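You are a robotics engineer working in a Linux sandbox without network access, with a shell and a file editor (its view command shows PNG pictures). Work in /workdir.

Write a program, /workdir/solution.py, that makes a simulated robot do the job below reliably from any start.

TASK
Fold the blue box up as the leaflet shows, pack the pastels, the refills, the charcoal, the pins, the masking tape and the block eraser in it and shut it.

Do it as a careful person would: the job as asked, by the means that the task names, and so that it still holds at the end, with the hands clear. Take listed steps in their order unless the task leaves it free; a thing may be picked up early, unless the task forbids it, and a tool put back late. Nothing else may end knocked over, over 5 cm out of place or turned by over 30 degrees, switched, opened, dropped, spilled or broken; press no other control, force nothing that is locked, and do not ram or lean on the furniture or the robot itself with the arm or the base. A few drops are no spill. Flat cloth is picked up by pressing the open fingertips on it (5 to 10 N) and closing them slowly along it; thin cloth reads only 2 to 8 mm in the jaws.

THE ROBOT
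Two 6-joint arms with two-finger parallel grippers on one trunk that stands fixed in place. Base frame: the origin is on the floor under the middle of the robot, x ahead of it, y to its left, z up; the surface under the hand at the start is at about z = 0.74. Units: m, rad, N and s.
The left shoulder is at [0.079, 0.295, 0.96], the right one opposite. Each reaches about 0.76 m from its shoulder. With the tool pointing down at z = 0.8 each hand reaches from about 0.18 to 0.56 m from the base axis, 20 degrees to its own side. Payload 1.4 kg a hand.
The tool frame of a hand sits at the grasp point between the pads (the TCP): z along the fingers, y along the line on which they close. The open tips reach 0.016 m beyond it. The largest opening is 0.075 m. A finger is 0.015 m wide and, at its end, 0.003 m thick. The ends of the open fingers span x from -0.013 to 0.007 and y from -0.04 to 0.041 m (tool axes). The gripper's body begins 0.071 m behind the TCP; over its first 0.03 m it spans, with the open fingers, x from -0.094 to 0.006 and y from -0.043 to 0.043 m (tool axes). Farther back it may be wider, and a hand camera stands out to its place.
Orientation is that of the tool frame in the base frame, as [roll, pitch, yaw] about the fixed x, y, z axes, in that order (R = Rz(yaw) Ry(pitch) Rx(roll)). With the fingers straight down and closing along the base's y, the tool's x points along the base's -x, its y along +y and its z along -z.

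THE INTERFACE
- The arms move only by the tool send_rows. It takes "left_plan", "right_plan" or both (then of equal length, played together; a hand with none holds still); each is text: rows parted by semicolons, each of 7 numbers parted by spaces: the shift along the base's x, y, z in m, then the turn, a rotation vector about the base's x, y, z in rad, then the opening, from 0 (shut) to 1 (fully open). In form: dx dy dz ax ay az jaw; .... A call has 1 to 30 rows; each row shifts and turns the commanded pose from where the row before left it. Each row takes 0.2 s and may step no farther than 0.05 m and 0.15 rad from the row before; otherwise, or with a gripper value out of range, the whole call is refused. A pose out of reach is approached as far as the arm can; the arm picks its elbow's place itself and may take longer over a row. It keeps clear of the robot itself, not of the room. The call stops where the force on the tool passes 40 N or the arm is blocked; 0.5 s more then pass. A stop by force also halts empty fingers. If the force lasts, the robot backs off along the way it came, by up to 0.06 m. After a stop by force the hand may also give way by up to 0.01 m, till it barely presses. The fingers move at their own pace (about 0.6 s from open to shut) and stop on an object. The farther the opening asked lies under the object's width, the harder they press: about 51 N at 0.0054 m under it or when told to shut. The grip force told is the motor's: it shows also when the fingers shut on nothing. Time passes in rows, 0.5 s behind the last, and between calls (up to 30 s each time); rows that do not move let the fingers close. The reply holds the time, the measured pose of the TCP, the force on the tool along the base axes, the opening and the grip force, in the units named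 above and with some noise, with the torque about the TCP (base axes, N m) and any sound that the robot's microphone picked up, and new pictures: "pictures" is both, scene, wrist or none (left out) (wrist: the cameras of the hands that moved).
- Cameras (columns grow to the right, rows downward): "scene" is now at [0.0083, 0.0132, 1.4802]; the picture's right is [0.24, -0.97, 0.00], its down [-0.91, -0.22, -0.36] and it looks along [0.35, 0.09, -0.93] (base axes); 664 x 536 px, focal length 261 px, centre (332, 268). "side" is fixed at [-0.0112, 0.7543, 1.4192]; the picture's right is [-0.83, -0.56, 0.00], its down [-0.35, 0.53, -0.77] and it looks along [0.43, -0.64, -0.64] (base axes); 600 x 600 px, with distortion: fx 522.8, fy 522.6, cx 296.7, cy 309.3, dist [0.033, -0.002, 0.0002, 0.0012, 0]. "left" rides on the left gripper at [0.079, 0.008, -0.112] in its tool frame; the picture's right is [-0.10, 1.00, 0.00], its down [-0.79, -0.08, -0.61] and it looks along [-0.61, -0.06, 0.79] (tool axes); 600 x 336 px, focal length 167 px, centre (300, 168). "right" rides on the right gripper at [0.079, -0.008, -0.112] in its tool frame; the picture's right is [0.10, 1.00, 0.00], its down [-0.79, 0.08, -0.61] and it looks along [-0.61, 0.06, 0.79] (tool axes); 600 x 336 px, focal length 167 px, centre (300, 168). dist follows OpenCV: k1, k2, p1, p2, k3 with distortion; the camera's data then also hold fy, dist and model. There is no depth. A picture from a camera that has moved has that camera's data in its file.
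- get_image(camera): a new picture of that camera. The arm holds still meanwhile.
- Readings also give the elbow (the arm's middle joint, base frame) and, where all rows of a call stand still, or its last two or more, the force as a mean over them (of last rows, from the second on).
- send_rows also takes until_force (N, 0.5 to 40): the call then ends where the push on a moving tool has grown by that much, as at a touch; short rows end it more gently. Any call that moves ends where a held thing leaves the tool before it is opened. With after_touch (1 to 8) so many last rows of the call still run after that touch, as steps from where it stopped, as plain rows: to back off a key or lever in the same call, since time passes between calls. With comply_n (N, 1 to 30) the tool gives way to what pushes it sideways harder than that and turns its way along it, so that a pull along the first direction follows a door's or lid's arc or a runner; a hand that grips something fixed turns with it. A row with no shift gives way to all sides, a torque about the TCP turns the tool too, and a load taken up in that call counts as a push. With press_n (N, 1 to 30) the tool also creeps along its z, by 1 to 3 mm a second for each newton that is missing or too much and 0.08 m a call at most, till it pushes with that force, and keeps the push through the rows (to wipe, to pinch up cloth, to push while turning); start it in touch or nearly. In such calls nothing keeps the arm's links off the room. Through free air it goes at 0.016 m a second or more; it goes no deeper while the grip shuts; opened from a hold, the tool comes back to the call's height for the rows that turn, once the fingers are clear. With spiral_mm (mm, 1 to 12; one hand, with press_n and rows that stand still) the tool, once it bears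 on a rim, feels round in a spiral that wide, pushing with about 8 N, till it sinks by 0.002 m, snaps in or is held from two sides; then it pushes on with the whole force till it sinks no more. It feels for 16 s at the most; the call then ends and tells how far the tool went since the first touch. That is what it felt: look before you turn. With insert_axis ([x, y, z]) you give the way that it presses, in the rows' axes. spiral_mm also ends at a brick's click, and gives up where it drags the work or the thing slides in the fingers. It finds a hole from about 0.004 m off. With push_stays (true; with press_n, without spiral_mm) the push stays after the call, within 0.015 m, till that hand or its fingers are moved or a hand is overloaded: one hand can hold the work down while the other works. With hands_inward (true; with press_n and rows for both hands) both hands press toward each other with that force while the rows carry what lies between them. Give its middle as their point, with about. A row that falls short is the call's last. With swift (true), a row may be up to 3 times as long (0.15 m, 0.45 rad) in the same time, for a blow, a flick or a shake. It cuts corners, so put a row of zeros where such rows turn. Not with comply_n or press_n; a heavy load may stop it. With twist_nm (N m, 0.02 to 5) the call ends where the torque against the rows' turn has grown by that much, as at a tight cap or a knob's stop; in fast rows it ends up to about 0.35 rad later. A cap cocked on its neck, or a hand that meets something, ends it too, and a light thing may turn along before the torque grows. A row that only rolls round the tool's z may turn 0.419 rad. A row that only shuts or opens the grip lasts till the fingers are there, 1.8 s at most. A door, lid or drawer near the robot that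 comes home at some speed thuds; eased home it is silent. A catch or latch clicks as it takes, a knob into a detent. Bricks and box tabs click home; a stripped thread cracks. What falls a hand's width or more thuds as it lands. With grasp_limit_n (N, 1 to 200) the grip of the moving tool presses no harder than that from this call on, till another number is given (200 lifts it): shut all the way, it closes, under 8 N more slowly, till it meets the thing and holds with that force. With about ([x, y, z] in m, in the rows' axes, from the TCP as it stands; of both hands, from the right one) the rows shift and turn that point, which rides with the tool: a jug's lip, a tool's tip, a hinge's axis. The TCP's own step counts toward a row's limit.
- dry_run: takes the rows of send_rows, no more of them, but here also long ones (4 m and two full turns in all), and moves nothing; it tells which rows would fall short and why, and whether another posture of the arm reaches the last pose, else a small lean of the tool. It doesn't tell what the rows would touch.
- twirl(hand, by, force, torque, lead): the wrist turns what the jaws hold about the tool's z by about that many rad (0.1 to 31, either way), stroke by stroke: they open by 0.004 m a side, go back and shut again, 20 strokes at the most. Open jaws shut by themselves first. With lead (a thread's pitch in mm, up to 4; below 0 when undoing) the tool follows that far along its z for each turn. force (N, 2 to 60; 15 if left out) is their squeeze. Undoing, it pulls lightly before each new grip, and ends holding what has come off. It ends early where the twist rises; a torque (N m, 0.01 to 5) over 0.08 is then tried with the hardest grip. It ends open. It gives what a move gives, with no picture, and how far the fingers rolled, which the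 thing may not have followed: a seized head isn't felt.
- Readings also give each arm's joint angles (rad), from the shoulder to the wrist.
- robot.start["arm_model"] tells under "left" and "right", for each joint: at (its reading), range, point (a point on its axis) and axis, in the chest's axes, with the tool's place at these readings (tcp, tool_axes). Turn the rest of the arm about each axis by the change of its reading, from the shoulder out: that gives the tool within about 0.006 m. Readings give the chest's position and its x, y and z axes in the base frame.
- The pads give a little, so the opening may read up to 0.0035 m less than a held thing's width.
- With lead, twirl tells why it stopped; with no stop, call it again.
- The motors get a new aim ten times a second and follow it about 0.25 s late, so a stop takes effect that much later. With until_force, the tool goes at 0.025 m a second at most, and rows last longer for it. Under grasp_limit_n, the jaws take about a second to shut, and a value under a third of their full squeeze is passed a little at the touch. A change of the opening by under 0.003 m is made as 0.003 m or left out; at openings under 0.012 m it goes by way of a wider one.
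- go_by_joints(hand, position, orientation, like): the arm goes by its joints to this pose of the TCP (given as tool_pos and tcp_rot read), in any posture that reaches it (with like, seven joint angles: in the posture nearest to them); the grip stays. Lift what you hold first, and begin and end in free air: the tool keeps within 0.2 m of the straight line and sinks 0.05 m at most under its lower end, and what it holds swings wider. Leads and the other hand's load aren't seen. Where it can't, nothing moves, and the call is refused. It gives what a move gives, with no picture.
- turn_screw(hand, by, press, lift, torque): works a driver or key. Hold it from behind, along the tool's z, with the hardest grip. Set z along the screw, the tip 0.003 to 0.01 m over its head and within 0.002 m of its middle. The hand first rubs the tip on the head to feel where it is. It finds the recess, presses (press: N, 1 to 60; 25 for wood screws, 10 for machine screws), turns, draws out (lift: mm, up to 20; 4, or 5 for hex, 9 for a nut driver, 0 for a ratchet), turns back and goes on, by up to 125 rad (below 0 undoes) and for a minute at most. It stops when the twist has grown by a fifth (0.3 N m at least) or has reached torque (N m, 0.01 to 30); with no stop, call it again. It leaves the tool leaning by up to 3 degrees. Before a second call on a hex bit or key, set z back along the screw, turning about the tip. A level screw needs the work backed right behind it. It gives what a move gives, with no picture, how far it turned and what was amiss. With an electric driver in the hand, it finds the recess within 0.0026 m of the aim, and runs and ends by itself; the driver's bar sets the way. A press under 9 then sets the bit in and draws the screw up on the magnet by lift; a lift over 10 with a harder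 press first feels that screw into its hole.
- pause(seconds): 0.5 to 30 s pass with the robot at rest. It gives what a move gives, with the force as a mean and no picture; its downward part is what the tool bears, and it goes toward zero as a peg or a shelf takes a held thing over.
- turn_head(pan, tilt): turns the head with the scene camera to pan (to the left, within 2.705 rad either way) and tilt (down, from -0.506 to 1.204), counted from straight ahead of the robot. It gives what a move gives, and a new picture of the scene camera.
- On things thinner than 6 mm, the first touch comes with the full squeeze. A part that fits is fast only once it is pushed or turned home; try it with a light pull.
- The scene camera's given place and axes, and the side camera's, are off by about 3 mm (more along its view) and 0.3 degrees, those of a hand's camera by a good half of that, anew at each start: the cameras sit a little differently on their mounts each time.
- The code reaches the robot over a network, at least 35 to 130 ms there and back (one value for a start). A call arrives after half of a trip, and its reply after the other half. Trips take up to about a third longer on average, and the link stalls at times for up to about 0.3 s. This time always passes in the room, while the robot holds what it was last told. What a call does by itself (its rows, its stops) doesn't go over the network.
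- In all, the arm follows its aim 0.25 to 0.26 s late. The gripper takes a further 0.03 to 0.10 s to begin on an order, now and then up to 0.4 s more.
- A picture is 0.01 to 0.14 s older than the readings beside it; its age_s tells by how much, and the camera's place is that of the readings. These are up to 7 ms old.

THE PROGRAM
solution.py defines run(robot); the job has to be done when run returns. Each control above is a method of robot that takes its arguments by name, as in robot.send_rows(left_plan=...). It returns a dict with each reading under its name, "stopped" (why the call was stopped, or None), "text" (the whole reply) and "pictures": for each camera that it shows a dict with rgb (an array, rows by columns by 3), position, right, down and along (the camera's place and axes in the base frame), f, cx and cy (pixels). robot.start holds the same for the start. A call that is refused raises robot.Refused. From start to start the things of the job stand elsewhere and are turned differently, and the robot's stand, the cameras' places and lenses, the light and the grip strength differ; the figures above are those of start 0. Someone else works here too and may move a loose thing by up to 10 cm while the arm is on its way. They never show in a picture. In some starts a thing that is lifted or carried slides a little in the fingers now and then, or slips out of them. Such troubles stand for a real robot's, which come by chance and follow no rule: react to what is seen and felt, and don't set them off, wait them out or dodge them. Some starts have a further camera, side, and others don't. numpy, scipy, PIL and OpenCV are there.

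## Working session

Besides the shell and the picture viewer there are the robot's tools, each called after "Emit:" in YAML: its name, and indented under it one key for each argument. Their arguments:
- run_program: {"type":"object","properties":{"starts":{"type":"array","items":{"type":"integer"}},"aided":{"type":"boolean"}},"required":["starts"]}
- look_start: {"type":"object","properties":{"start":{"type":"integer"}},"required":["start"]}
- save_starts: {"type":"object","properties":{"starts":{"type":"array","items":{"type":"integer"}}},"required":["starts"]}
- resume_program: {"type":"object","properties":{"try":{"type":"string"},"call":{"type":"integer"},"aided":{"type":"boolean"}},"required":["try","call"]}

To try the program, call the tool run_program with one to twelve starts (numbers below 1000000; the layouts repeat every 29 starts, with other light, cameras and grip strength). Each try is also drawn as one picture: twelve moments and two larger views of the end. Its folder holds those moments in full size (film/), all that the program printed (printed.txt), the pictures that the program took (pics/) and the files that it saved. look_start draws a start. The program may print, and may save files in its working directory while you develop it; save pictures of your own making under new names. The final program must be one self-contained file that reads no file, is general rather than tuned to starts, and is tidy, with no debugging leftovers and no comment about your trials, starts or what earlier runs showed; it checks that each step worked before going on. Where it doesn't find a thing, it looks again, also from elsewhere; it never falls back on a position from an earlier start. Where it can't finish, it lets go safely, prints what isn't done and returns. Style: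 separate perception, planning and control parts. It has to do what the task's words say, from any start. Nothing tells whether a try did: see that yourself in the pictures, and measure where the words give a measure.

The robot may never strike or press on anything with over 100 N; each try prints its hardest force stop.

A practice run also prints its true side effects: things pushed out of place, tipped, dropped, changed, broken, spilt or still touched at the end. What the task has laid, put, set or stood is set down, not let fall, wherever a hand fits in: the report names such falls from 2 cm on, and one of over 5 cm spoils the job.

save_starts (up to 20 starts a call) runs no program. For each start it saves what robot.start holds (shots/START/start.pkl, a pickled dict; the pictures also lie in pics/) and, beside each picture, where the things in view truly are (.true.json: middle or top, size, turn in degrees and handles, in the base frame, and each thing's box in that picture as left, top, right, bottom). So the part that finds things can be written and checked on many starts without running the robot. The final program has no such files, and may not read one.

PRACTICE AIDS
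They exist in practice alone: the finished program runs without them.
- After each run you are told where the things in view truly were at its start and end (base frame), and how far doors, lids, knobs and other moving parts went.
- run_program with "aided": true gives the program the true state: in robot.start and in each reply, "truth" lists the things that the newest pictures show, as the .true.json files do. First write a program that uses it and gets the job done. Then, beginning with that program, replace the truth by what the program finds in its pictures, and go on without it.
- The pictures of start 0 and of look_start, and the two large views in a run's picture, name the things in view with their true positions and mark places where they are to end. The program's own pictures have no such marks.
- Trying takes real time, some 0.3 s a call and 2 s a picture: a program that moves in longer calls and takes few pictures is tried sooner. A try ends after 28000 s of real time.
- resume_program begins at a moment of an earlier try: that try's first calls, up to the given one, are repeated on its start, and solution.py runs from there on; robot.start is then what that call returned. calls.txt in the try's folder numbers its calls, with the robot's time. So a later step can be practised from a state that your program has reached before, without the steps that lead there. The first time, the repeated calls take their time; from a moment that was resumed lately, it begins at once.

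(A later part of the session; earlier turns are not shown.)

```bash
cd /workdir; cat src/c_perception.py
```

```text
# ======================================================================================
# Perception
# ======================================================================================

class Belief:
    """A Gaussian belief about how hands and cameras lie off their readings, and about the box.

    For each arm: joint offsets, their ripple, sag, backlash, the shift and turn of the whole
    arm, and those of its camera's mount.  Then the scene camera, the box's x, y and yaw, and
    the angles of the creases.
    """
    ARM_MEAN = np.r_[[0] * 18, 0, 5e-4, 2e-4, 2e-4, 1e-4, 0, 0, 8e-4, 0, 28e-4, 25e-4, 0,
                     0, 0, 0, 0, -0.015, 0, [0] * 6]
    ARM_SPREAD = np.r_[0.007, 0.007, 0.007, 0.035, 0.025, 0.045, [12e-4] * 12, [6e-4] * 6,
                       [2e-3] * 6, 6, 6, 2.5, 0.008, 0.011, 0.008, 1.8, 1.4, 2.2, [25e-4] * 3]
    LINK_MASSES = np.array([1.47, 0.98, 0.47, 0.4, 0.7])
    PARTS = {"left": slice(0, 42), "right": slice(42, 84), "scene": slice(84, 90)}
    PLACE = slice(90, 93)
    BOX = slice(90, 93 + len(CREASES))

    def __init__(self, chains):
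        self.chains = chains
        self.mean = np.r_[self.ARM_MEAN, self.ARM_MEAN, np.zeros(9 + len(CREASES))]
        self.cover = np.diag(np.r_[self.ARM_SPREAD, self.ARM_SPREAD, 3, 3, 5, [0.005] * 3,
                                   [10] * 3, [0.2] * len(CREASES)] ** 2)

    @property
    def box(self):
        return as_box(self.mean[self.BOX])

    def doubt(self, name):
        index = self.PLACE.stop + CREASES.index(name)
        return np.sqrt(self.cover[index, index])

    def _reset(self, index, value, spread):
        self.cover[index], self.cover[:, index] = 0, 0
        self.mean[index], self.cover[index, index] = value, spread ** 2

    def expect_place(self, place, spread):
        for offset, (value, scale) in enumerate(zip(place, (1, 1, 0.4))):
            self._reset(self.PLACE.start + offset, value, spread * scale)

    def expect_angles(self, angles, spread):
        for name, value in angles.items():
            self._reset(self.PLACE.stop + CREASES.index(name), value, spread)

    def loosen(self, spread):
        """The box has been touched: it may have slid, and its bent creases have crept."""
        creep = [1.0 if abs(angle) > 3 else 0.05 for angle in self.box.angles.values()]
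        self.cover[self.BOX, self.BOX] += np.diag(np.r_[spread, spread, 0.4 * spread, creep] ** 2)

    def _effects(self, hand, angles, camera=False):
        """How each parameter of an arm moves its tool, or its camera, at these joint angles."""
        pose, points, axes = self.chains[hand].forward(angles)
        place = pose[:3, 3]
        jacobian = np.vstack([np.cross(axes, place - points).T, axes.T])
        centres = np.array([points[1:3].mean(0), points[2:4].mean(0), points[3], points[5],
                            apply(pose, [-44, 0, -90])])
        weight = np.array([0] + [
            np.cross(self.LINK_MASSES[j - 1:] @ (centres[j - 1:] - points[j]), -0.00981 * Z)
            @ axes[j] for j in range(1, 6)])

        def mounted(turn, pivot):
            return np.block([[turn, np.cross(turn.T, place - pivot).T], [np.zeros((3, 3)), turn]])

        return np.c_[jacobian, jacobian * np.sin(2 * angles), jacobian * np.cos(2 * angles),
                     jacobian * weight, jacobian * np.tanh(weight / 0.1),
                     mounted(np.eye(3), points[0]),
                     mounted(pose[:3, :3], apply(pose, [79, 0, -112])) * camera]

    def _offset(self, hand, angles):
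        return self._effects(hand, angles) @ self.mean[self.PARTS[hand]]

    def tool_pose(self, hand, angles):
        """Where the tool truly is at these readings."""
        pose = self.chains[hand].forward(angles)[0]
        return twisted(self._offset(hand, angles), pose[:3, 3]) @ pose

    def true_chain(self, hand):
        """The arm's kinematics as they truly are in a working posture: near enough for planning."""
        chain = copy(self.chains[hand])
        chain.zero = chain.zero - self.mean[self.PARTS[hand]][:6]
        working = chain.solve(frame(DOWN, (450, 50 * SIDE[hand], TABLE + 50)))[0]
        chain.base = self.tool_pose(hand, working) @ invert(chain.forward(working)[0])
        return chain

    def readings_for(self, hand, goal, angles):
        """The readings, near the given ones, at which the tool truly has a pose."""
        for _ in range(3):
            before = angles
            pose = twisted(-self._offset(hand, angles), goal[:3, 3]) @ goal
            angles, miss = self.chains[hand].solve(pose, angles)
            if abs(angles - before).max() < 0.02:
                break
        return angles, miss

    def camera_link(self, name, angles):
        """How the belief moves a camera: (matrix, noise of one picture, pivot)."""
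        link = np.zeros((6, len(self.mean)))
        if name not in HANDS:
            link[:, self.PARTS[name]] = np.eye(6)
            return link, np.diag([1e-3] * 3 + [1e-6] * 3) ** 2, None
        link[:, self.PARTS[name]] = self._effects(name, angles, camera=True)
        pose, jacobian = self.chains[name].jacobian(angles)
        noise = jacobian @ jacobian.T * 0.0016 ** 2 + np.diag([0.1] * 3 + [0.0012] * 3) ** 2
        return link, noise, pose[:3, 3]

    def prior(self, views):
        """The belief about the views' cameras and the box: (matrix, mean, covariance)."""
        link = np.vstack([view.link for view in views] + [np.eye(len(self.mean))[self.BOX]])
        cover = link @ self.cover @ link.T
        for k, view in enumerate(views):
            cover[6 * k:6 * k + 6, 6 * k:6 * k + 6] += view.noise
        return link, link @ self.mean, cover

    def absorb(self, views, fit):
        link, mean, cover = self.prior(views)
        gain = np.linalg.solve(cover, link @ self.cover).T
        self.mean = self.mean + gain @ (fit.values - mean)
        self.cover = self.cover - gain @ (cover - fit.cover) @ gain.T
        self.cover = (self.cover + self.cover.T) / 2

    def _update(self, link, values, spread):
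        cover = link @ self.cover @ link.T + spread ** 2 * np.eye(len(values))
        gain = np.linalg.solve(cover, link @ self.cover).T
        self.mean = self.mean + gain @ (values - link @ self.mean)
        self.cover = self.cover - gain @ cover @ gain.T

    def absorb_mount(self, hand, slopes, errors):
        """Take in pixel errors that a shift of the hand's camera on its mount explains."""
        link = np.zeros((len(errors), len(self.mean)))
        link[:, self.PARTS[hand].stop - 6:self.PARTS[hand].stop - 3] = slopes
        self._update(link, errors, 0.6)

    def absorb_touch(self, hand, angles, at, height):
        """Take in the height that a point of the tool has at these readings."""
        pose, lift = self.tool_pose(hand, angles), self.PARTS[hand].start + 32
        link = np.zeros((1, len(self.mean)))
        link[0, self.PARTS[hand]] = np.r_[Z, np.cross(pose[:3, :3] @ at, Z)] @ self._effects(hand, angles)
        self.cover[lift, lift] += 1.5 ** 2
        self._update(link, link @ self.mean + height - apply(pose, at)[2], 1.0)


def as_box(values):
    return Box(*values[:3], dict(zip(CREASES, values[3:])))


@dataclass
class Camera:
    pose: np.ndarray
    focal: float
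    centre: np.ndarray
    shape: tuple

    def pixels(self, points):
        return self.flatten(apply(invert(self.pose), points))

    def flatten(self, local):
        return self.focal * local[..., :2] / np.maximum(local[..., 2:], 1.0) + self.centre

    def on_level(self, pixel, height):
        """The point at this height that a pixel shows."""
        ray = self.pose[:3, :3] @ np.r_[(pixel - self.centre) / self.focal, 1]
        return self.pose[:3, 3] + ray * (height - self.pose[2, 3]) / ray[2]


def sample(image, pixels, beyond=0):
    pixels = pixels.astype(np.float32)
    return cv2.remap(image, pixels[..., 0], pixels[..., 1], cv2.INTER_LINEAR, borderValue=beyond)


def blur(image, sigma):
    return cv2.GaussianBlur(image, (0, 0), sigma)


class View:
    """A picture, its camera, and which of its pixels show blue card or the robot."""

    def __init__(self, name, picture, belief, postures):
        self.name = name
        axes = np.array([picture["right"], picture["down"], picture["along"]], float).T
        left, _, right = np.linalg.svd(axes)
        self.told = Camera(frame(left @ right, 1000 * np.array(picture["position"])), picture["f"],
                           np.array([picture["cx"], picture["cy"]]) - 0.5, picture["rgb"].shape[:2])
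        self.link, self.noise, pivot = belief.camera_link(name, postures.get(name, [None])[0])
        self.pivot = self.told.pose[:3, 3] if pivot is None else pivot
        self.camera = self.moved(self.link @ belief.mean)
        self.colour = balanced(picture["rgb"])
        smooth = blur(self.colour, 0.6)
        blueness = (smooth[..., 2] - smooth[..., 0]) / (smooth.sum(2) + 0.15)
        self.blue = np.clip((blueness - 0.04) / 0.14, 0, 1)
        self.free = free_of_arms(self.camera, name, belief, postures)

    def moved(self, twist):
        return replace(self.told, pose=twisted(twist, self.pivot) @ self.told.pose)


def balanced(rgb):
    """The picture scaled so that the white table reads about (1, 1, 1)."""
    image = rgb.astype(np.float32)
    some = blur(image, 1.5)[::4, ::4].reshape(-1, 3)
    grey = some[np.ptp(some, axis=1) < 0.25 * some.max(1)]
    grey = grey if len(grey) > 50 else some
    bright = grey[grey.sum(1) >= np.percentile(grey.sum(1), 80)]
    return image / np.median(bright, axis=0)


def free_of_arms(camera, name, belief, postures):
    """1 where no arm can be in the picture."""
    hidden = np.zeros(camera.shape, np.uint8)
    to_camera = invert(camera.pose)
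    for hand, (angles, gap) in postures.items():
        tool = to_camera @ belief.tool_pose(hand, angles)
        parts = [finger_points(gap, side, (0, 36, 80)) for side in (1, -1)] + [PALM * [1, 1.3, 1]]
        if hand != name:
            parts.append(HAND_BODY[len(PALM):])
            balls = apply(to_camera, arm_balls(belief.chains[hand], angles, gap))
            for ball, radius in zip(balls[8:], RADII[8:] + 8):
                if ball[2] > radius:
                    cv2.circle(hidden, camera.flatten(ball).astype(int).tolist(),
                               int(radius * camera.focal * np.linalg.norm(ball) / ball[2] ** 2), 1, -1)
        for points in parts:
            local = apply(tool, points)
            if (local[:, 2] > 20).sum() > 2:
                hull = cv2.convexHull(camera.flatten(local[local[:, 2] > 20]).astype(np.int32))
                cv2.fillConvexPoly(hidden, hull, 1)
    return 1 - cv2.dilate(hidden, np.ones((7, 7), np.uint8)).astype(np.float32)


# ---- the box in a picture ------------------------------------------------------------

def panel_edges(name):
    """(start, end, whether the edge is cut rather than creased) round a panel."""
    hinges = [p for key, p in PANELS.items() if key != "floor" and name in (key, p.parent)]
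    corners = np.array(PANELS[name].outline, float)
    return [(a, b, not any(abs((np.array([a, b]) - p.hinge) @ p.across[:2]).max() < 1.6
                           for p in hinges))
            for a, b in zip(corners, np.roll(corners, -1, 0))]


def edge_marks():
    """Points along all edges: their panel's number, place and direction."""
    marks = []
    for number, name in enumerate(PANELS):
        for start, end, _ in EDGES[name]:
            count = int(length(end - start) / 4)
            marks += [[number, *(start + (end - start) * (k + 0.5) / count), CARD / 2,
                       *(end - start) / length(end - start), 0] for k in range(count)]
    marks = np.array(marks)
    return marks[:, 0].astype(int), marks[:, 1:4], marks[:, 4:]


EDGES = {name: panel_edges(name) for name in PANELS}
MARK_PANEL, MARK_PLACE, MARK_WAY = edge_marks()
CARRIED = np.array([[crease in lineage(name) for crease in CREASES] for name in PANELS])


def render(camera, box, fine=2):
    """The box as a camera sees it: the share of blue in each pixel, and inverse depth."""
    height, width = np.array(camera.shape) * fine
    blue, nearness = np.zeros((2, height, width), np.float32)

    def paint(corners, normal, value):
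        if corners[:, 2].min() < 15:
            corners = cut_off(corners, 15)
        if len(corners) < 3:
            return
        pixels = (camera.flatten(corners) + 0.5) * fine - 0.5
        left, top = np.maximum(pixels.min(0).astype(int), 0)
        right, bottom = np.minimum(pixels.max(0).astype(int) + 2, (width, height))
        if right <= left or bottom <= top:
            return
        mask = np.zeros((bottom - top, right - left), np.uint8)
        cv2.fillPoly(mask, [np.round((pixels - (left, top)) * 16).astype(np.int32)], 1, shift=4)
        plane = (normal / (normal @ corners[0])).astype(np.float32)
        across, down = [(((np.arange(a, b) + 0.5) / fine - 0.5 - c) / camera.focal).astype(np.float32)
                        for a, b, c in zip((left, top), (right, bottom), camera.centre)]
        near = np.minimum(plane[0] * across + (plane[1] * down + plane[2])[:, None],
                          np.float32(1 / corners[:, 2].min()))
        front = (mask > 0) & (near > nearness[top:bottom, left:right])
        np.copyto(nearness[top:bottom, left:right], near, where=front)
        np.copyto(blue[top:bottom, left:right], np.float32(value), where=front)

    to_camera = invert(camera.pose) @ box.pose
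    for name, fold in panel_frames(box.angles).items():
        pose = to_camera @ fold
        normal = pose[:3, 2]
        under = apply(pose, [(*corner, 0) for corner in PANELS[name].outline])
        over = under + CARD * normal
        if normal @ under[0] > 0:
            paint(under, normal, 1)
        if normal @ over[0] < 0:
            paint(over, normal, 1)
        for k, (start, end, cut) in enumerate(EDGES[name]):
            outward = pose[:3, :2] @ [end[1] - start[1], start[0] - end[0]]
            if outward @ under[k] < 0:
                following = (k + 1) % len(under)
                paint(np.array([under[k], under[following], over[following], over[k]]),
                      outward, not cut)
    size = camera.shape[::-1]
    return (cv2.resize(blue, size, interpolation=cv2.INTER_AREA),
            cv2.resize(nearness, size, interpolation=cv2.INTER_NEAREST))


def cut_off(corners, depth):
    """The part of a polygon that lies deeper than this."""
    kept = []
    for a, b in zip(corners, np.roll(corners, -1, 0)):
        if a[2] >= depth:
            kept.append(a)
        if (a[2] >= depth) != (b[2] >= depth):
            kept.append(a + (b - a) * (depth - a[2]) / (b[2] - a[2]))
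    return np.array(kept)


@dataclass
class Marks:
    """Edge points that should show in a view, each with the profile of blue across it."""
    index: np.ndarray
    pixel: np.ndarray
    normal: np.ndarray
    profile: np.ndarray


def profiles(image, pixel, normal, reach):
    """Three parallel cuts across each edge point, in steps of half a pixel."""
    steps = np.arange(-reach, reach + 0.1, 0.5)[:, None]
    along = normal[:, ::-1] * [1, -1]
    return np.array([sample(image, (pixel + side * along)[:, None] + steps * normal[:, None])
                     for side in (-1.5, 0, 1.5)])


def mark_places(box, index):
    frames = np.array([box.pose @ fold for fold in panel_frames(box.angles).values()])
    frames = frames[MARK_PANEL[index]]
    return (np.einsum("nij,nj->ni", frames[:, :3, :3], MARK_PLACE[index]) + frames[:, :3, 3],
            np.einsum("nij,nj->ni", frames[:, :3, :3], MARK_WAY[index]))


def visible_marks(camera, free, box, without=()):
    blue, nearness = render(camera, box)
    index = np.flatnonzero(~CARRIED[:, [CREASES.index(name) for name in without]].any(1)[MARK_PANEL])
    place, way = mark_places(box, index)
    depth = apply(invert(camera.pose), place)[:, 2]
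    pixel = camera.pixels(place)
    along = camera.pixels(place + way) - pixel
    stride = np.linalg.norm(along, axis=1)
    normal = along[:, ::-1] * [1, -1] / (stride[:, None] + 1e-9)
    cuts = profiles(blur(blue, 0.7), pixel, normal, 4)
    profile = cuts.mean(0)
    slope = np.diff(profile, axis=1) ** 2
    good = ((depth > 40) & (stride * depth > 0.25 * camera.focal)
            & (sample(nearness, pixel[:, None])[:, 0] * (depth - 6) < 1)
            & (profiles(free, pixel, normal, 4).min((0, 2)) > 0.9)
            & (np.ptp(profile, axis=1) > 0.3)
            & (abs(cuts[0] - cuts[2]).max(1) < 0.5 * np.ptp(profile, axis=1))
            & (slope[:, 3:-3].sum(1) > 0.6 * slope.sum(1)))
    return Marks(index[good], pixel[good], normal[good], profile[good])


def match_marks(view, marks, reach):
    """How far along its normal each mark's profile is found, and whether it is."""
    seen = profiles(view.blue, marks.pixel, marks.normal, reach + 4).mean(0)
    windows = np.lib.stride_tricks.sliding_window_view(seen, marks.profile.shape[1], axis=1)
    wanted = marks.profile - marks.profile.mean(1, keepdims=True)
    level = windows.mean(2)
    product = np.einsum("nsk,nk->ns", windows, wanted) / wanted.shape[1]
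    likeness = product / (wanted.std(1)[:, None] * windows.std(2) + 1e-6)
    shifts = np.arange(-reach, reach + 0.1, 0.5)
    usable = ((likeness > 0.75) & (product > 0.35 * wanted.var(1)[:, None])
              & (abs(level - marks.profile.mean(1, keepdims=True)) < 0.35))
    score = np.where(usable, likeness - 0.15 * (shifts / reach) ** 2, -1)
    best, rows = score[:, 1:-1].argmax(1) + 1, np.arange(len(seen))
    before, peak, after = (likeness[rows, best + k] for k in (-1, 0, 1))
    fine = np.clip((after - before) / (2 * np.maximum(2 * peak - before - after, 1e-3)), -1, 1)
    return shifts[best] + 0.5 * fine, score[rows, best] > 0


def mark_slopes(camera, box, index, normal):
    """Pixels that marks move along their normals: per mm of their places, per value of the box."""
    place = mark_places(box, index)[0]
    local = apply(invert(camera.pose), place)
    scale = camera.focal / local[:, 2:]
    by_place = scale * np.c_[normal, -(normal * local[:, :2]).sum(1) / local[:, 2]]
    by_place = by_place @ camera.pose[:3, :3].T
    frames = panel_frames(box.angles)
    hinges = np.array([apply(box.pose @ frames[n], [*PANELS[n].hinge, CARD / 2]) for n in CREASES])
    axes = np.array([(box.pose @ frames[n])[:3, :3] @ PANELS[n].axis for n in CREASES])
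    by_fold = np.einsum("nkj,nj->nk", np.cross(axes, place[:, None] - hinges), by_place)
    by_yaw = np.cross(place - box.pose[:3, 3], by_place)[:, 2]
    return place, by_place, np.c_[by_place[:, :2], by_yaw * DEG,
                                  by_fold * CARRIED[MARK_PANEL[index]] * DEG]


@dataclass
class Fit:
    """The twists of the views' cameras followed by the values of the box, and their support."""
    values: np.ndarray
    cover: np.ndarray = None
    panel: np.ndarray = None        # of each mark that should show: its panel's number
    found: np.ndarray = None        # and whether it was found in its place

    @property
    def box(self):
        return as_box(self.values[-3 - len(CREASES):])

    def support(self, name=None):
        """The share of the edges that were found: of all, or of those a crease carries."""
        chosen = self.found if name is None else self.found[CARRIED[self.panel, CREASES.index(name)]]
        return chosen.sum() / max(len(chosen), 8 if name else 40)

    @property
    def refuted(self):
        return len(self.found) >= 60 and self.support() < 0.5


def fit_box(views, mean, cover, start, reaches, without=()):
    """Move cameras and box, against a Gaussian prior, till the box's edges lie on those seen.

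    Bright surroundings eat into the blue by part of a pixel: one more unknown for each view.
    """
    count, size = len(views), len(mean)
    stiffness = np.zeros((size + count, size + count))
    stiffness[:size, :size], stiffness[size:, size:] = np.linalg.inv(cover), np.eye(count) / 0.3 ** 2
    mean, values = np.r_[mean, [0.4] * count], np.r_[start, [0.4] * count]
    for reach in reaches:
        targets = []
        for k, view in enumerate(views):
            marks = visible_marks(view.moved(values[6 * k:6 * k + 6]), view.free,
                                  Fit(values[:size]).box, without)
            span = reach if view.name in HANDS else max(2, reach // 2)
            if len(marks.index):
                targets.append((k, marks, span, *match_marks(view, marks, span)))
        for _ in range(4):
            normal, pull, panel, found = stiffness.copy(), stiffness @ (mean - values), [], []
            box = Fit(values[:size]).box
            for k, marks, span, shift, matched in targets:
                twist = values[6 * k:6 * k + 6]
                camera = views[k].moved(twist)
                place, by_place, by_box = mark_slopes(camera, box, marks.index, marks.normal)
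                slopes = np.zeros((len(place), size + count))
                slopes[:, 6 * k:6 * k + 6] = -np.c_[
                    by_place, np.cross(place - views[k].pivot - twist[:3], by_place)]
                slopes[:, 6 * count:size] = by_box
                slopes[:, size + k] = marks.profile[:, -1] - marks.profile[:, 0]
                error = (shift + ((marks.pixel - camera.pixels(place)) * marks.normal).sum(1)
                         - slopes[:, size + k] * values[size + k])
                weight = matched / (1 + (error / max(span / 5, 0.6)) ** 2) / 0.6 ** 2
                normal += slopes.T @ (slopes * weight[:, None])
                pull += slopes.T @ (weight * error)
                panel += MARK_PANEL[marks.index].tolist()
                found += (matched & (abs(error) < 1.3)).tolist()
            values = values + np.linalg.solve(normal, pull)
    return Fit(values[:size], np.linalg.inv(normal)[:size, :size],
               np.array(panel, int), np.array(found, bool))


def likeliest_angles(views, fit, ranges):
    """Of the creases' angles within these (low, high, step), those that look most like the views."""
    cameras = [view.moved(fit.values[6 * k:6 * k + 6]) for k, view in enumerate(views)]

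    def best_of(candidates, sigma):
        seen = [blur(view.blue, sigma) for view in views]

        def mismatch(angles):
            box = fit.box.folded(angles)
            return sum(((blur(render(camera, box, 1)[0], sigma + 0.2) - blue) ** 2 * view.free).sum()
                       for camera, view, blue in zip(cameras, views, seen))

        return min(candidates, key=mismatch)

    grid = itertools.product(*(np.arange(low, high + 1, step) for low, high, step in ranges.values()))
    best = best_of([dict(zip(ranges, angles)) for angles in grid], 1.5 * len(ranges))
    for name, (_, _, step) in ranges.items():
        best = best_of([{**best, name: best[name] + step * k / 3} for k in range(-2, 3)], 1.2)
    return best


def observe_box(belief, views, ranges=None, reaches=(14, 7, 3)):
    """Fit the box to the views; creases with a range are searched for.  A good fit is kept."""
    ranges = ranges or {}
    _, mean, cover = belief.prior(views)
    fit = fit_box(views, mean, cover, mean, reaches, without=ranges)
    if ranges:
        angles = likeliest_angles(views, fit, ranges)
        belief.expect_angles(angles, 8)
        _, mean, cover = belief.prior(views)
        for name, angle in angles.items():
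            fit.values[CREASES.index(name) - len(CREASES)] = angle
    fit = fit_box(views, mean, cover, fit.values, (6, 3, 2) if ranges else (2,))
    if fit.support() > 0.55:
        belief.absorb(views, fit)
    return fit


def locate_box(view, box, yaws):
    """Where, with one of these yaws, a box that is folded like this one covers most blue."""
    seen = from_above(view.blue * view.free, view.camera, MAP_X, MAP_Y, TABLE)
    span = MAP_STEP * np.arange(-85, 86)
    seen = np.pad(seen, len(span) // 2)
    found = []
    for yaw in yaws:
        drawn = render(view.camera, replace(box, yaw=yaw), 1)[0]
        drawn = from_above(drawn, view.camera, box.x + span, box.y + span, TABLE)
        template = 2 * drawn - cv2.dilate(drawn, np.ones((9, 9), np.uint8))
        score = cv2.matchTemplate(seen, template, cv2.TM_CCORR) / max(drawn.sum(), 1)
        row, column = np.unravel_index(score.argmax(), score.shape)
        found.append((score.max(), (MAP_X[row], MAP_Y[column], yaw)))
    score, place = max(found)
    return place if score > 0.4 else None


# ---- the fingertips in a hand's own picture ------------------------------------------

FINGER_SIGHTS = np.array([[3, 40.6, 13.9], [3, -39.9, 13.9]])  # where open fingers look 6 px wide


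def finger_sight(view, guess):
    """The pixel at which a finger is 6 px wide, if it stands out from a plain ground."""
    window = cv2.getRectSubPix(view.colour[..., 2].copy(), (21, 25), tuple(guess))
    window = blur(cv2.resize(window, None, fx=8, fy=8, interpolation=cv2.INTER_CUBIC), 3)
    around = np.r_[window[:16].ravel(), window[:100, :8].ravel(), window[:100, -8:].ravel()]
    ground, finger = np.median(around), np.percentile(window[140:], 15)
    dark = window < (ground + finger) / 2
    row = np.argmax(dark.sum(1) >= 48)
    if row < 20 or ground < 1.6 * finger or np.percentile(abs(around / ground - 1), 95) > 0.2:
        return None
    return guess + (np.array([np.flatnonzero(dark[row]).mean(), row]) + 0.5) / 8 - (10.5, 12.5)


def observe_fingers(belief, view, angles):
    """Learn from the open fingers how the camera sits on its hand."""
    tool = belief.chains[view.name].forward(angles)[0]
    for point in FINGER_SIGHTS:
        guess = view.told.pixels(apply(tool, point))
        sight = finger_sight(view, guess)
        if sight is not None:
            slopes = view.told.pixels(apply(tool, point - np.eye(3))) - guess
            belief.absorb_mount(view.name, slopes.T, sight - guess)


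# ---- the table -----------------------------------------------------------------------

MAP_STEP = 4
MAP_X, MAP_Y = np.arange(120, 860, MAP_STEP), np.arange(-760, 760, MAP_STEP)


def from_above(image, camera, xs, ys, height):
    """A picture laid flat on a level: its rows run along x, its columns along y."""
    points = np.stack(np.broadcast_arrays(xs[:, None], ys[None], height), -1)
    return sample(image, camera.pixels(points))


@dataclass
class Ground:
    """Where the box may lie."""
    edge: float             # x of the table's near edge
    limit: float            # x up to which the blank lay, so that nothing stands in the way
    distance: np.ndarray    # on the map: how far it is to the next other thing

    def room(self, points):
        rows = np.rint((points[..., 0] - MAP_X[0]) / MAP_STEP).astype(int)
        columns = np.rint((points[..., 1] - MAP_Y[0]) / MAP_STEP).astype(int)
        return self.distance[rows.clip(0, len(MAP_X) - 1), columns.clip(0, len(MAP_Y) - 1)]


def signed_distance(taken):
    outside, inside = (cv2.distanceTransform(mask, cv2.DIST_L2, 5) for mask in (1 - taken, taken))
    return MAP_STEP * (outside - inside + taken - 0.5)


def survey_ground(view, box):
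    colour = from_above(view.colour, view.camera, MAP_X, MAP_Y, TABLE + 2)
    card = from_above(render(view.camera, box, 1)[0], view.camera, MAP_X, MAP_Y, TABLE + 2) > 0.2
    card = cv2.dilate(card.astype(np.uint8), np.ones((5, 5), np.uint8))
    bare = (colour.min(2) > 0.55) & (np.ptp(colour, axis=2) < 0.2 * colour.max(2))
    taken = cv2.morphologyEx((~bare & (card == 0)).astype(np.uint8), cv2.MORPH_OPEN, np.ones((3, 3)))
    ahead = abs(MAP_Y - box.y) < 300
    bright = cv2.erode((bare & (colour.min(2) > 0.72)).astype(np.uint8), np.ones((3, 3)))
    edge = np.percentile(MAP_X[bright[:, ahead].argmax(0)], 30) - MAP_STEP
    taken[MAP_X < edge + 12] = 0
    return Ground(edge, box.corners()[:, 0].max(), signed_distance(taken))
```

```bash
cd /workdir; sed -n 1,400p src/e_planning.py
```

```text
# ======================================================================================
# Planning
# ======================================================================================

class Waypoint(NamedTuple):
    """A pose of the tool, its opening, and the load that its point `at` puts on the work."""
    pose: np.ndarray
    gap: float
    force: np.ndarray = ZERO
    at: np.ndarray = TIP
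    moment: np.ndarray = ZERO

    def shifted(self, u=0, v=0, z=0):
        return Waypoint(frame(origin=(u, v, z)) @ self.pose, self.gap, at=self.at)

    def opened(self, gap):
        return self._replace(gap=gap)

    def on(self, box):
        """From the box frame to the base frame."""
        turn = box.pose[:3, :3]
        return self._replace(pose=box.pose @ self.pose, force=turn @ self.force,
                             moment=turn @ self.moment)

    @property
    def wrench(self):
        return np.r_[self.force, np.cross(self.pose[:3, :3] @ self.at, self.force) + self.moment]


def hand_at(point, yaw=0, tilt=0, roll=0, gap=0, force=ZERO, at=TIP, moment=ZERO):
    """The tool with its point `at` on a point; the fingers lean by tilt toward the yaw."""
    turn, at = about(Z, yaw) @ about(Y, -tilt) @ about(X, roll) @ DOWN, np.array(at, float)
    return Waypoint(frame(turn, point - turn @ at), gap, np.array(force, float), at, moment)


PARKED = {hand: Waypoint(frame(DOWN, (250, 450 * SIDE[hand], 1000)), OPEN) for hand in HANDS}
HOVER = 72          # height from which the fingertips come down, over the walls


# ---- the ways to do each fold, in the box frame --------------------------------------

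@dataclass
class Way:
    """One way to do a step.  Its cost is in mm of clearance that it is worth giving up."""
    hand: str
    cost: float

    def keys(self):
        """Waypoints that stand for the whole motion."""
        raise NotImplementedError

    def partner_keys(self):
        """What the other hand does meanwhile, key by key."""
        return []

    def footing(self):
        """Points that need the table under them."""
        return np.empty((0, 3))

    def brinks(self):
        """Points that may be over the table or beyond it, but not right at its edge."""
        return np.empty((0, 3))


@dataclass
class Straddle(Way):
    """The fingers stand on either side of a panel; sense tells which one is outside."""
    name: str
    angle: float
    offset: float
    sense: int

    def __post_init__(self):
        self.panel = PANELS[self.name]
        self.origin = np.r_[self.panel.hinge, 0] + self.offset * self.panel.axis
        self.yaw = self.panel.outward - 90 * self.sense
        self.span = self.panel.depth * cos(self.angle)


@dataclass
class Pinch(Straddle):
    """Lifts a flat panel: one finger presses inside its crease, the other takes up its edge."""
    roll: float
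    INSET, PRESS, LEVEL = 7, 20, -3.2

    def pose(self, inset, height, gap, roll, opening, press=0, share=0):
        back = 3 * (roll > 0)
        point = self.origin - (inset + back * cos(roll)) * self.panel.across + height * Z
        inner = np.array([0, -self.sense * (gap / 2 + back), TIP[2]])
        waypoint = hand_at(point, self.yaw, 0, self.sense * roll, opening, -press * Z, inner)
        return waypoint._replace(at=inner + self.sense * gap * share * Y)

    def above(self):
        return self.pose(10, HOVER, OPEN, 0, OPEN)

    def lowered(self, height, press=0):
        gap = self.INSET + self.span + 9
        return self.pose(self.INSET, height, gap, self.LEVEL, gap, press, 0.45)

    def shut(self):
        return self.pose(self.INSET - 1, CARD, self.INSET + self.span - 1, self.LEVEL, 0,
                         self.PRESS, 0.45)

    def inset(self, tool, gap):
        return (self.origin - apply(tool, [0, -self.sense * gap / 2, TIP[2]])) @ self.panel.across

    def rolling(self, inset, gap):
        return [self.pose(inset, CARD, gap, roll, 0, self.PRESS - 3)
                for roll in np.linspace(0, self.roll, 10)]

    def leaving(self, inset, gap):
        return [self.pose(inset, 6, gap + 20, self.roll, OPEN)] * 2 + [
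            self.pose(15, 14, OPEN, 0, OPEN), self.above()]

    def keys(self):
        return [self.above(), self.lowered(CARD), self.leaving(self.INSET, self.span + 7)[0]]

    def footing(self):
        return np.array([self.origin - 4 * self.panel.across])

    def brinks(self):
        return np.array([self.origin + (self.span + 3) * self.panel.across])


@dataclass
class Sweep(Straddle):
    """Bends a lifted panel over, to a peak from which it springs back to upright."""
    tilt: float
    peak: float
    GAP = 45

    def pose(self, out, height, force=ZERO):
        at = [TIP_CORNER[0] * (self.tilt > 0), self.sense * self.GAP / 2, TIP[2]]
        return hand_at(self.origin + out * self.panel.across + height * Z, self.yaw, self.tilt, 0,
                       self.GAP, force, at)

    def at_angle(self, angle, effort=1):
        depth, across = self.panel.depth, self.panel.across
        moment = effort * crease_moment(self.name, angle, self.angle)
        if angle <= 90:
            lap = np.interp(angle, [40, 70], [min(11, depth * sin(self.angle) + 0.5), 11])
            push = max(5 * effort, moment / depth / max(sin(angle), 0.6))
            return self.pose(depth * cos(angle) + CARD / 2 * sin(angle),
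                             CARD / 2 + depth * sin(angle) - lap, -push * across)
        radius = depth - 11
        if self.name in SIDES:      # far over, the ears' feet bear on the flat walls
            moment += effort * np.interp(angle, [130, 145], [0, 150])
        return self.pose(radius * cos(angle) + CARD / 2 * sin(angle),
                         CARD / 2 * (1 - cos(angle)) + radius * sin(angle),
                         moment / radius * (cos(angle) * Z - sin(angle) * across))

    def beside(self, off, up):
        return self.at_angle(self.angle).shifted(*(off * self.panel.across + up * Z))

    def above(self):
        return self.pose(self.span + 14, HOVER)

    def bending(self):
        first = np.arange(self.angle + 6, 50, 6)
        return [self.at_angle(a) for a in np.r_[first, np.linspace(max(52, self.angle), self.peak, 10)]]

    def leaving(self):
        return [self.at_angle(angle, max(0, (angle - 90) / (self.peak - 89)))
                for angle in np.arange(self.peak, 89, -22)] + [self.pose(20, HOVER)]

    def keys(self):
        return [self.above(), self.beside(14, 0), self.at_angle(90), self.at_angle(self.peak)]


@dataclass
class EarTurn(Way):
    """Takes an ear of an upright side wall from above and turns it in; first is the hand's turn."""
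    name: str
    angle: float
    wall: float
    first: float
    peak: float
    GAP, HEIGHT = 50, 28

    def pose(self, turn, gap, height=HEIGHT, place=None):
        hinge = PANELS[self.name].hinge
        side, end = np.sign(hinge)
        way = direction(end * (90 + side * (turn if place is None else place)))
        point = np.array([side * PANELS["far"].hinge[0], hinge[1]]) + (42 if side > 0 else 37) * way
        return hand_at(np.r_[point, height], end * (90 + side * turn) + 180 * (side > 0), gap=gap)

    def around(self, height=HEIGHT):
        lean = 30 * cos(self.wall) * np.sign(PANELS[self.name].hinge[0])
        return self.pose(self.first, self.GAP, height, self.angle).shifted(u=lean)

    def turning(self, start, end):
        return [self.pose(turn, 0) for turn in np.linspace(start, end, int(abs(end - start) / 6) + 2)[1:]]

    def keys(self):
        return [self.around(HOVER), self.around(), self.pose(90, 22, HOVER)] + [
            self.pose(turn, 0) for turn in np.linspace(self.first, self.peak, 6)]


STRIP_FOOT = np.array([PANELS["front"].hinge[1], CARD / 2])


def is_raised(strip):
    return strip[0] > 12 or sum(strip) > 55


def strip_point(angles, beyond):
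    """(v, z) on the middle plane of the front strip, beyond the inner wall's crease or before it."""
    front, top, inner = (direction(180 - total) for total in np.cumsum(angles))
    return (STRIP_FOOT + PANELS["front"].depth * front
            + (PANELS["top"].depth + min(beyond, 0)) * top + max(beyond, 0) * inner)


@dataclass
class Crack(Way):
    """Takes up the front strip and bends its two close creases, one after the other.

    Card goes on bending where it has once given way.  So the jaws hold the inner crease
    straight, with their tips at the upper one, while that one is bent.
    """
    angles: tuple
    tilt: float
    OFFSET, WEDGE, LOOSE, HELD = -15, 43, 25, 16
    UPRIGHT, LEANING, FLATTENED = (82, 0, 0), (58, 35, 0), (76, 0, 12)

    def pose(self, point, slope, gap=0, moment=0, force=(0, 0)):
        """The tip of the outer finger on a point."""
        at = [TIP_CORNER[0] if self.tilt else TIP[0], (CARD - max(gap, CARD)) / 2, TIP[2]]
        turn = about(X, 90 - slope) @ about(Y, -self.tilt) @ DOWN
        return Waypoint(frame(turn, np.r_[self.OFFSET, point] - turn @ at), gap, np.r_[0, force],
                        np.array(at), -moment * X)

    def along(self, angles, beyond, gap=0, moment=None):
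        """With a moment in the crease that is bent, and that of the front wall's own crease."""
        spring = np.clip(6 * (angles[0] - 42), -150, 220)
        push = 0 if moment is None else (spring - moment) / (48 + max(beyond, 0))
        return self.pose(strip_point(angles, beyond), sum(angles), gap, moment or 0,
                         push * direction(90 - angles[0]))

    def bending(self, start, end, beyond, moment):
        count = int(abs(np.subtract(end, start)).max() / 10) + 2
        return [self.along(angles, beyond, 0, moment) for angles in np.linspace(start, end, count)[1:]]

    @property
    def taken(self):
        """The strip's angles when it is first gripped."""
        return (20, 20, 50) if is_raised(self.angles) else (58, 3, 26)

    def approach(self):
        """Two waypoints in free air, then those that bring the inner wall between the fingers."""
        edge = strip_point(self.angles, PANELS["inner"].depth)
        if is_raised(self.angles):
            outside = min(edge[0], strip_point(self.angles, 0)[0]) - 15
            return [self.pose((outside, z), 90, OPEN) for z in (edge[1] + 30, edge[1] + 10, 42)] + [
                self.along(self.taken, self.HELD, 20, -100)]
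        under = min(16, (edge[1] - 5.5) / sin(self.WEDGE))
        tip = edge + under * direction(-self.WEDGE)
        return [self.pose(tip + shift, self.WEDGE, self.LOOSE) for shift in ((-25, 50), (-14, 1), (-2, 0))] + [
            self.along(angles, beyond, self.LOOSE, -120) for angles, beyond in (
                ((8, 5, 32), 41 - under), ((30, 6, 28), 25), ((55, 5, 25), 20), ((66, 3, 24), 16))] + [
            self.along(self.taken, self.HELD, 14, -60)]

    def regripping(self):
        """The outer finger goes round the kink, and sets the front wall up from below."""
        return [self.pose(point, slope, gap) for point, slope, gap in (
            ((-125, 58), 75, 42), ((-141, 46), 65, 48), ((-138, 11), 52, 48), ((-115, 10), 50, 48))] + [
            self.along((front, 0, 0), -12, gap, moment)
            for front, gap, moment in ((50, 40, 0), (65, 28, -40), (82, 17, -60))]

    @staticmethod
    def beyond(tool):
        """How far the fingertips are beyond the inner crease of the straight strip."""
        return length(apply(tool, TIP)[1:] - STRIP_FOOT) - PANELS["front"].depth - PANELS["top"].depth

    @staticmethod
    def bend(tool):
        """By how much the strip is bent between its foot and the fingers."""
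        return heading(apply(tool, TIP)[1:] - STRIP_FOOT) - heading(-tool[1:3, 2])

    def keys(self):
        return self.approach() + self.regripping()[2::2] + [
            self.along((16, 8, 104), self.HELD), self.along((16, 112, 0), -6),
            self.along((76, 48, 0), -6), self.along((60, 55, 0), 55, 37)]


@dataclass
class Tuck(Way):
    """Rolls the front wall up and its inner wall over, and presses the tabs into the floor."""
    tilt: float
    OFFSET, ROLL = -8, 57

    def pose(self, point, gap, roll, force=(0, 0)):
        """The leading finger on a point."""
        return hand_at(np.r_[self.OFFSET, point], 0, self.tilt, roll, gap, np.r_[0, force], [0, gap / 2, TIP[2]])

    def behind(self, point, push=0):
        """The trailing finger on a point."""
        return self.pose(point + OPEN * direction(self.ROLL), OPEN, self.ROLL, (push, 0))

    def over(self, total):
        """The leading finger on the inner wall, the three creases adding up to a total."""
        push, press = (np.interp(total, [158, 180, 205, 230], values) for values in ([5, 4, 3, 1], [0, -3, -4, -4]))
        point = (-69, 52) + 33 * direction(180 - total) + CARD / 2 * direction(270 - total)
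        span = point - (-77, 32)
        roll = np.clip(heading(span), 0, self.ROLL)
        return self.pose(point, span[0] / cos(roll), roll, (push, press))

    def clamp(self, height, press=0):
        return self.pose((-66, height), 9.5, -1, (0, -press)).opened(0)

    def start(self):
        return self.behind((-140, 14))

    def raising(self):
        return [self.behind(point, push) for point, push in (
            ((-114, 13), 0), ((-99, 23), 2), ((-88, 31), 4), ((-77, 34), 5))]

    def rolling(self):
        return [self.over(total) for total in np.linspace(130, 230, 6)] + [
            self.pose((-51, 16), 25, -1), self.pose((-56, 13), 19.5, -1)]

    def keys(self):
        return [self.start().shifted(0, -10, 50), self.start(), *self.raising(), *self.rolling()[::2],
                self.clamp(86)]


@dataclass
class WallPress(Way):
    """Presses on the top of the front wall with the shut fingers."""
    offset: float
    tilt: float

    def pose(self, height=50, press=0):
        return hand_at([self.offset, -69.5, height], 0, self.tilt, 0, 0, -press * Z)

    def keys(self):
        return [self.pose(HOVER + 20), self.pose()]


@dataclass
class WallGrip(Way):
    """Takes an upright wall from above."""
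    name: str
    offset: float
    sense: int
    tilt: float

    def pose(self, height=27, gap=0):
        panel = PANELS[self.name]
        middle = np.r_[panel.hinge, height] + self.offset * panel.axis
        middle -= 3.3 * (self.name == "front") * panel.across
        return hand_at(middle, panel.outward - 90 * self.sense, self.tilt, gap=gap)

    def keys(self):
        return [self.pose(HOVER, 48), self.pose()]


@dataclass
class Drag(Way):
    """Both hands press on the flat blank, far apart."""
    offset: float
    turn: float
    SPOTS = {"left": 225, "right": -100}

    def pair(self, height=CARD, press=0):
        return [hand_at([self.offset, self.SPOTS[hand], height], self.turn - 22 * SIDE[hand], 10, 0, 15,
                        -press * Z, TIP_CORNER) for hand in HANDS]

    def keys(self):
        return [self.pair(HOVER)[0], self.pair()[0]]

    def partner_keys(self):
        return [self.pair(HOVER)[1], self.pair()[1]]

    def footing(self):
        return np.array([[self.offset - 10, v, 0] for v in self.SPOTS.values()])


def lid_point(back, lid, along, flap=0, down=0, out=0):
    """(v, z) so far along the lid, then down the flap, then off the outer face."""
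    return (np.array([PANELS["back"].hinge[1], CARD / 2]) + 47.1 * direction(back)
            + along * direction(back + lid) + down * direction(back + lid + flap)
            + out * direction(back + lid + flap - 90))


@dataclass
class LidWay(Way):
    """The left hand works on the lid, from behind; the right hand holds the front wall."""
    back: float
    lid: float
    flap: float
    tilt: float
    MIDDLE, LID = -5, PANELS["lid"].depth

    def holding(self, height=27, gap=0, force=(0, 0), moment=0):
        """The moment presses the back of the floor on the table."""
        return hand_at([self.MIDDLE, -70.8, height], gap=gap, force=np.r_[0, force], moment=-moment * X)

    def partner_keys(self):
        return [self.holding(HOVER + 12, 35)] + [self.holding()] * (len(self.keys()) - 1)
```

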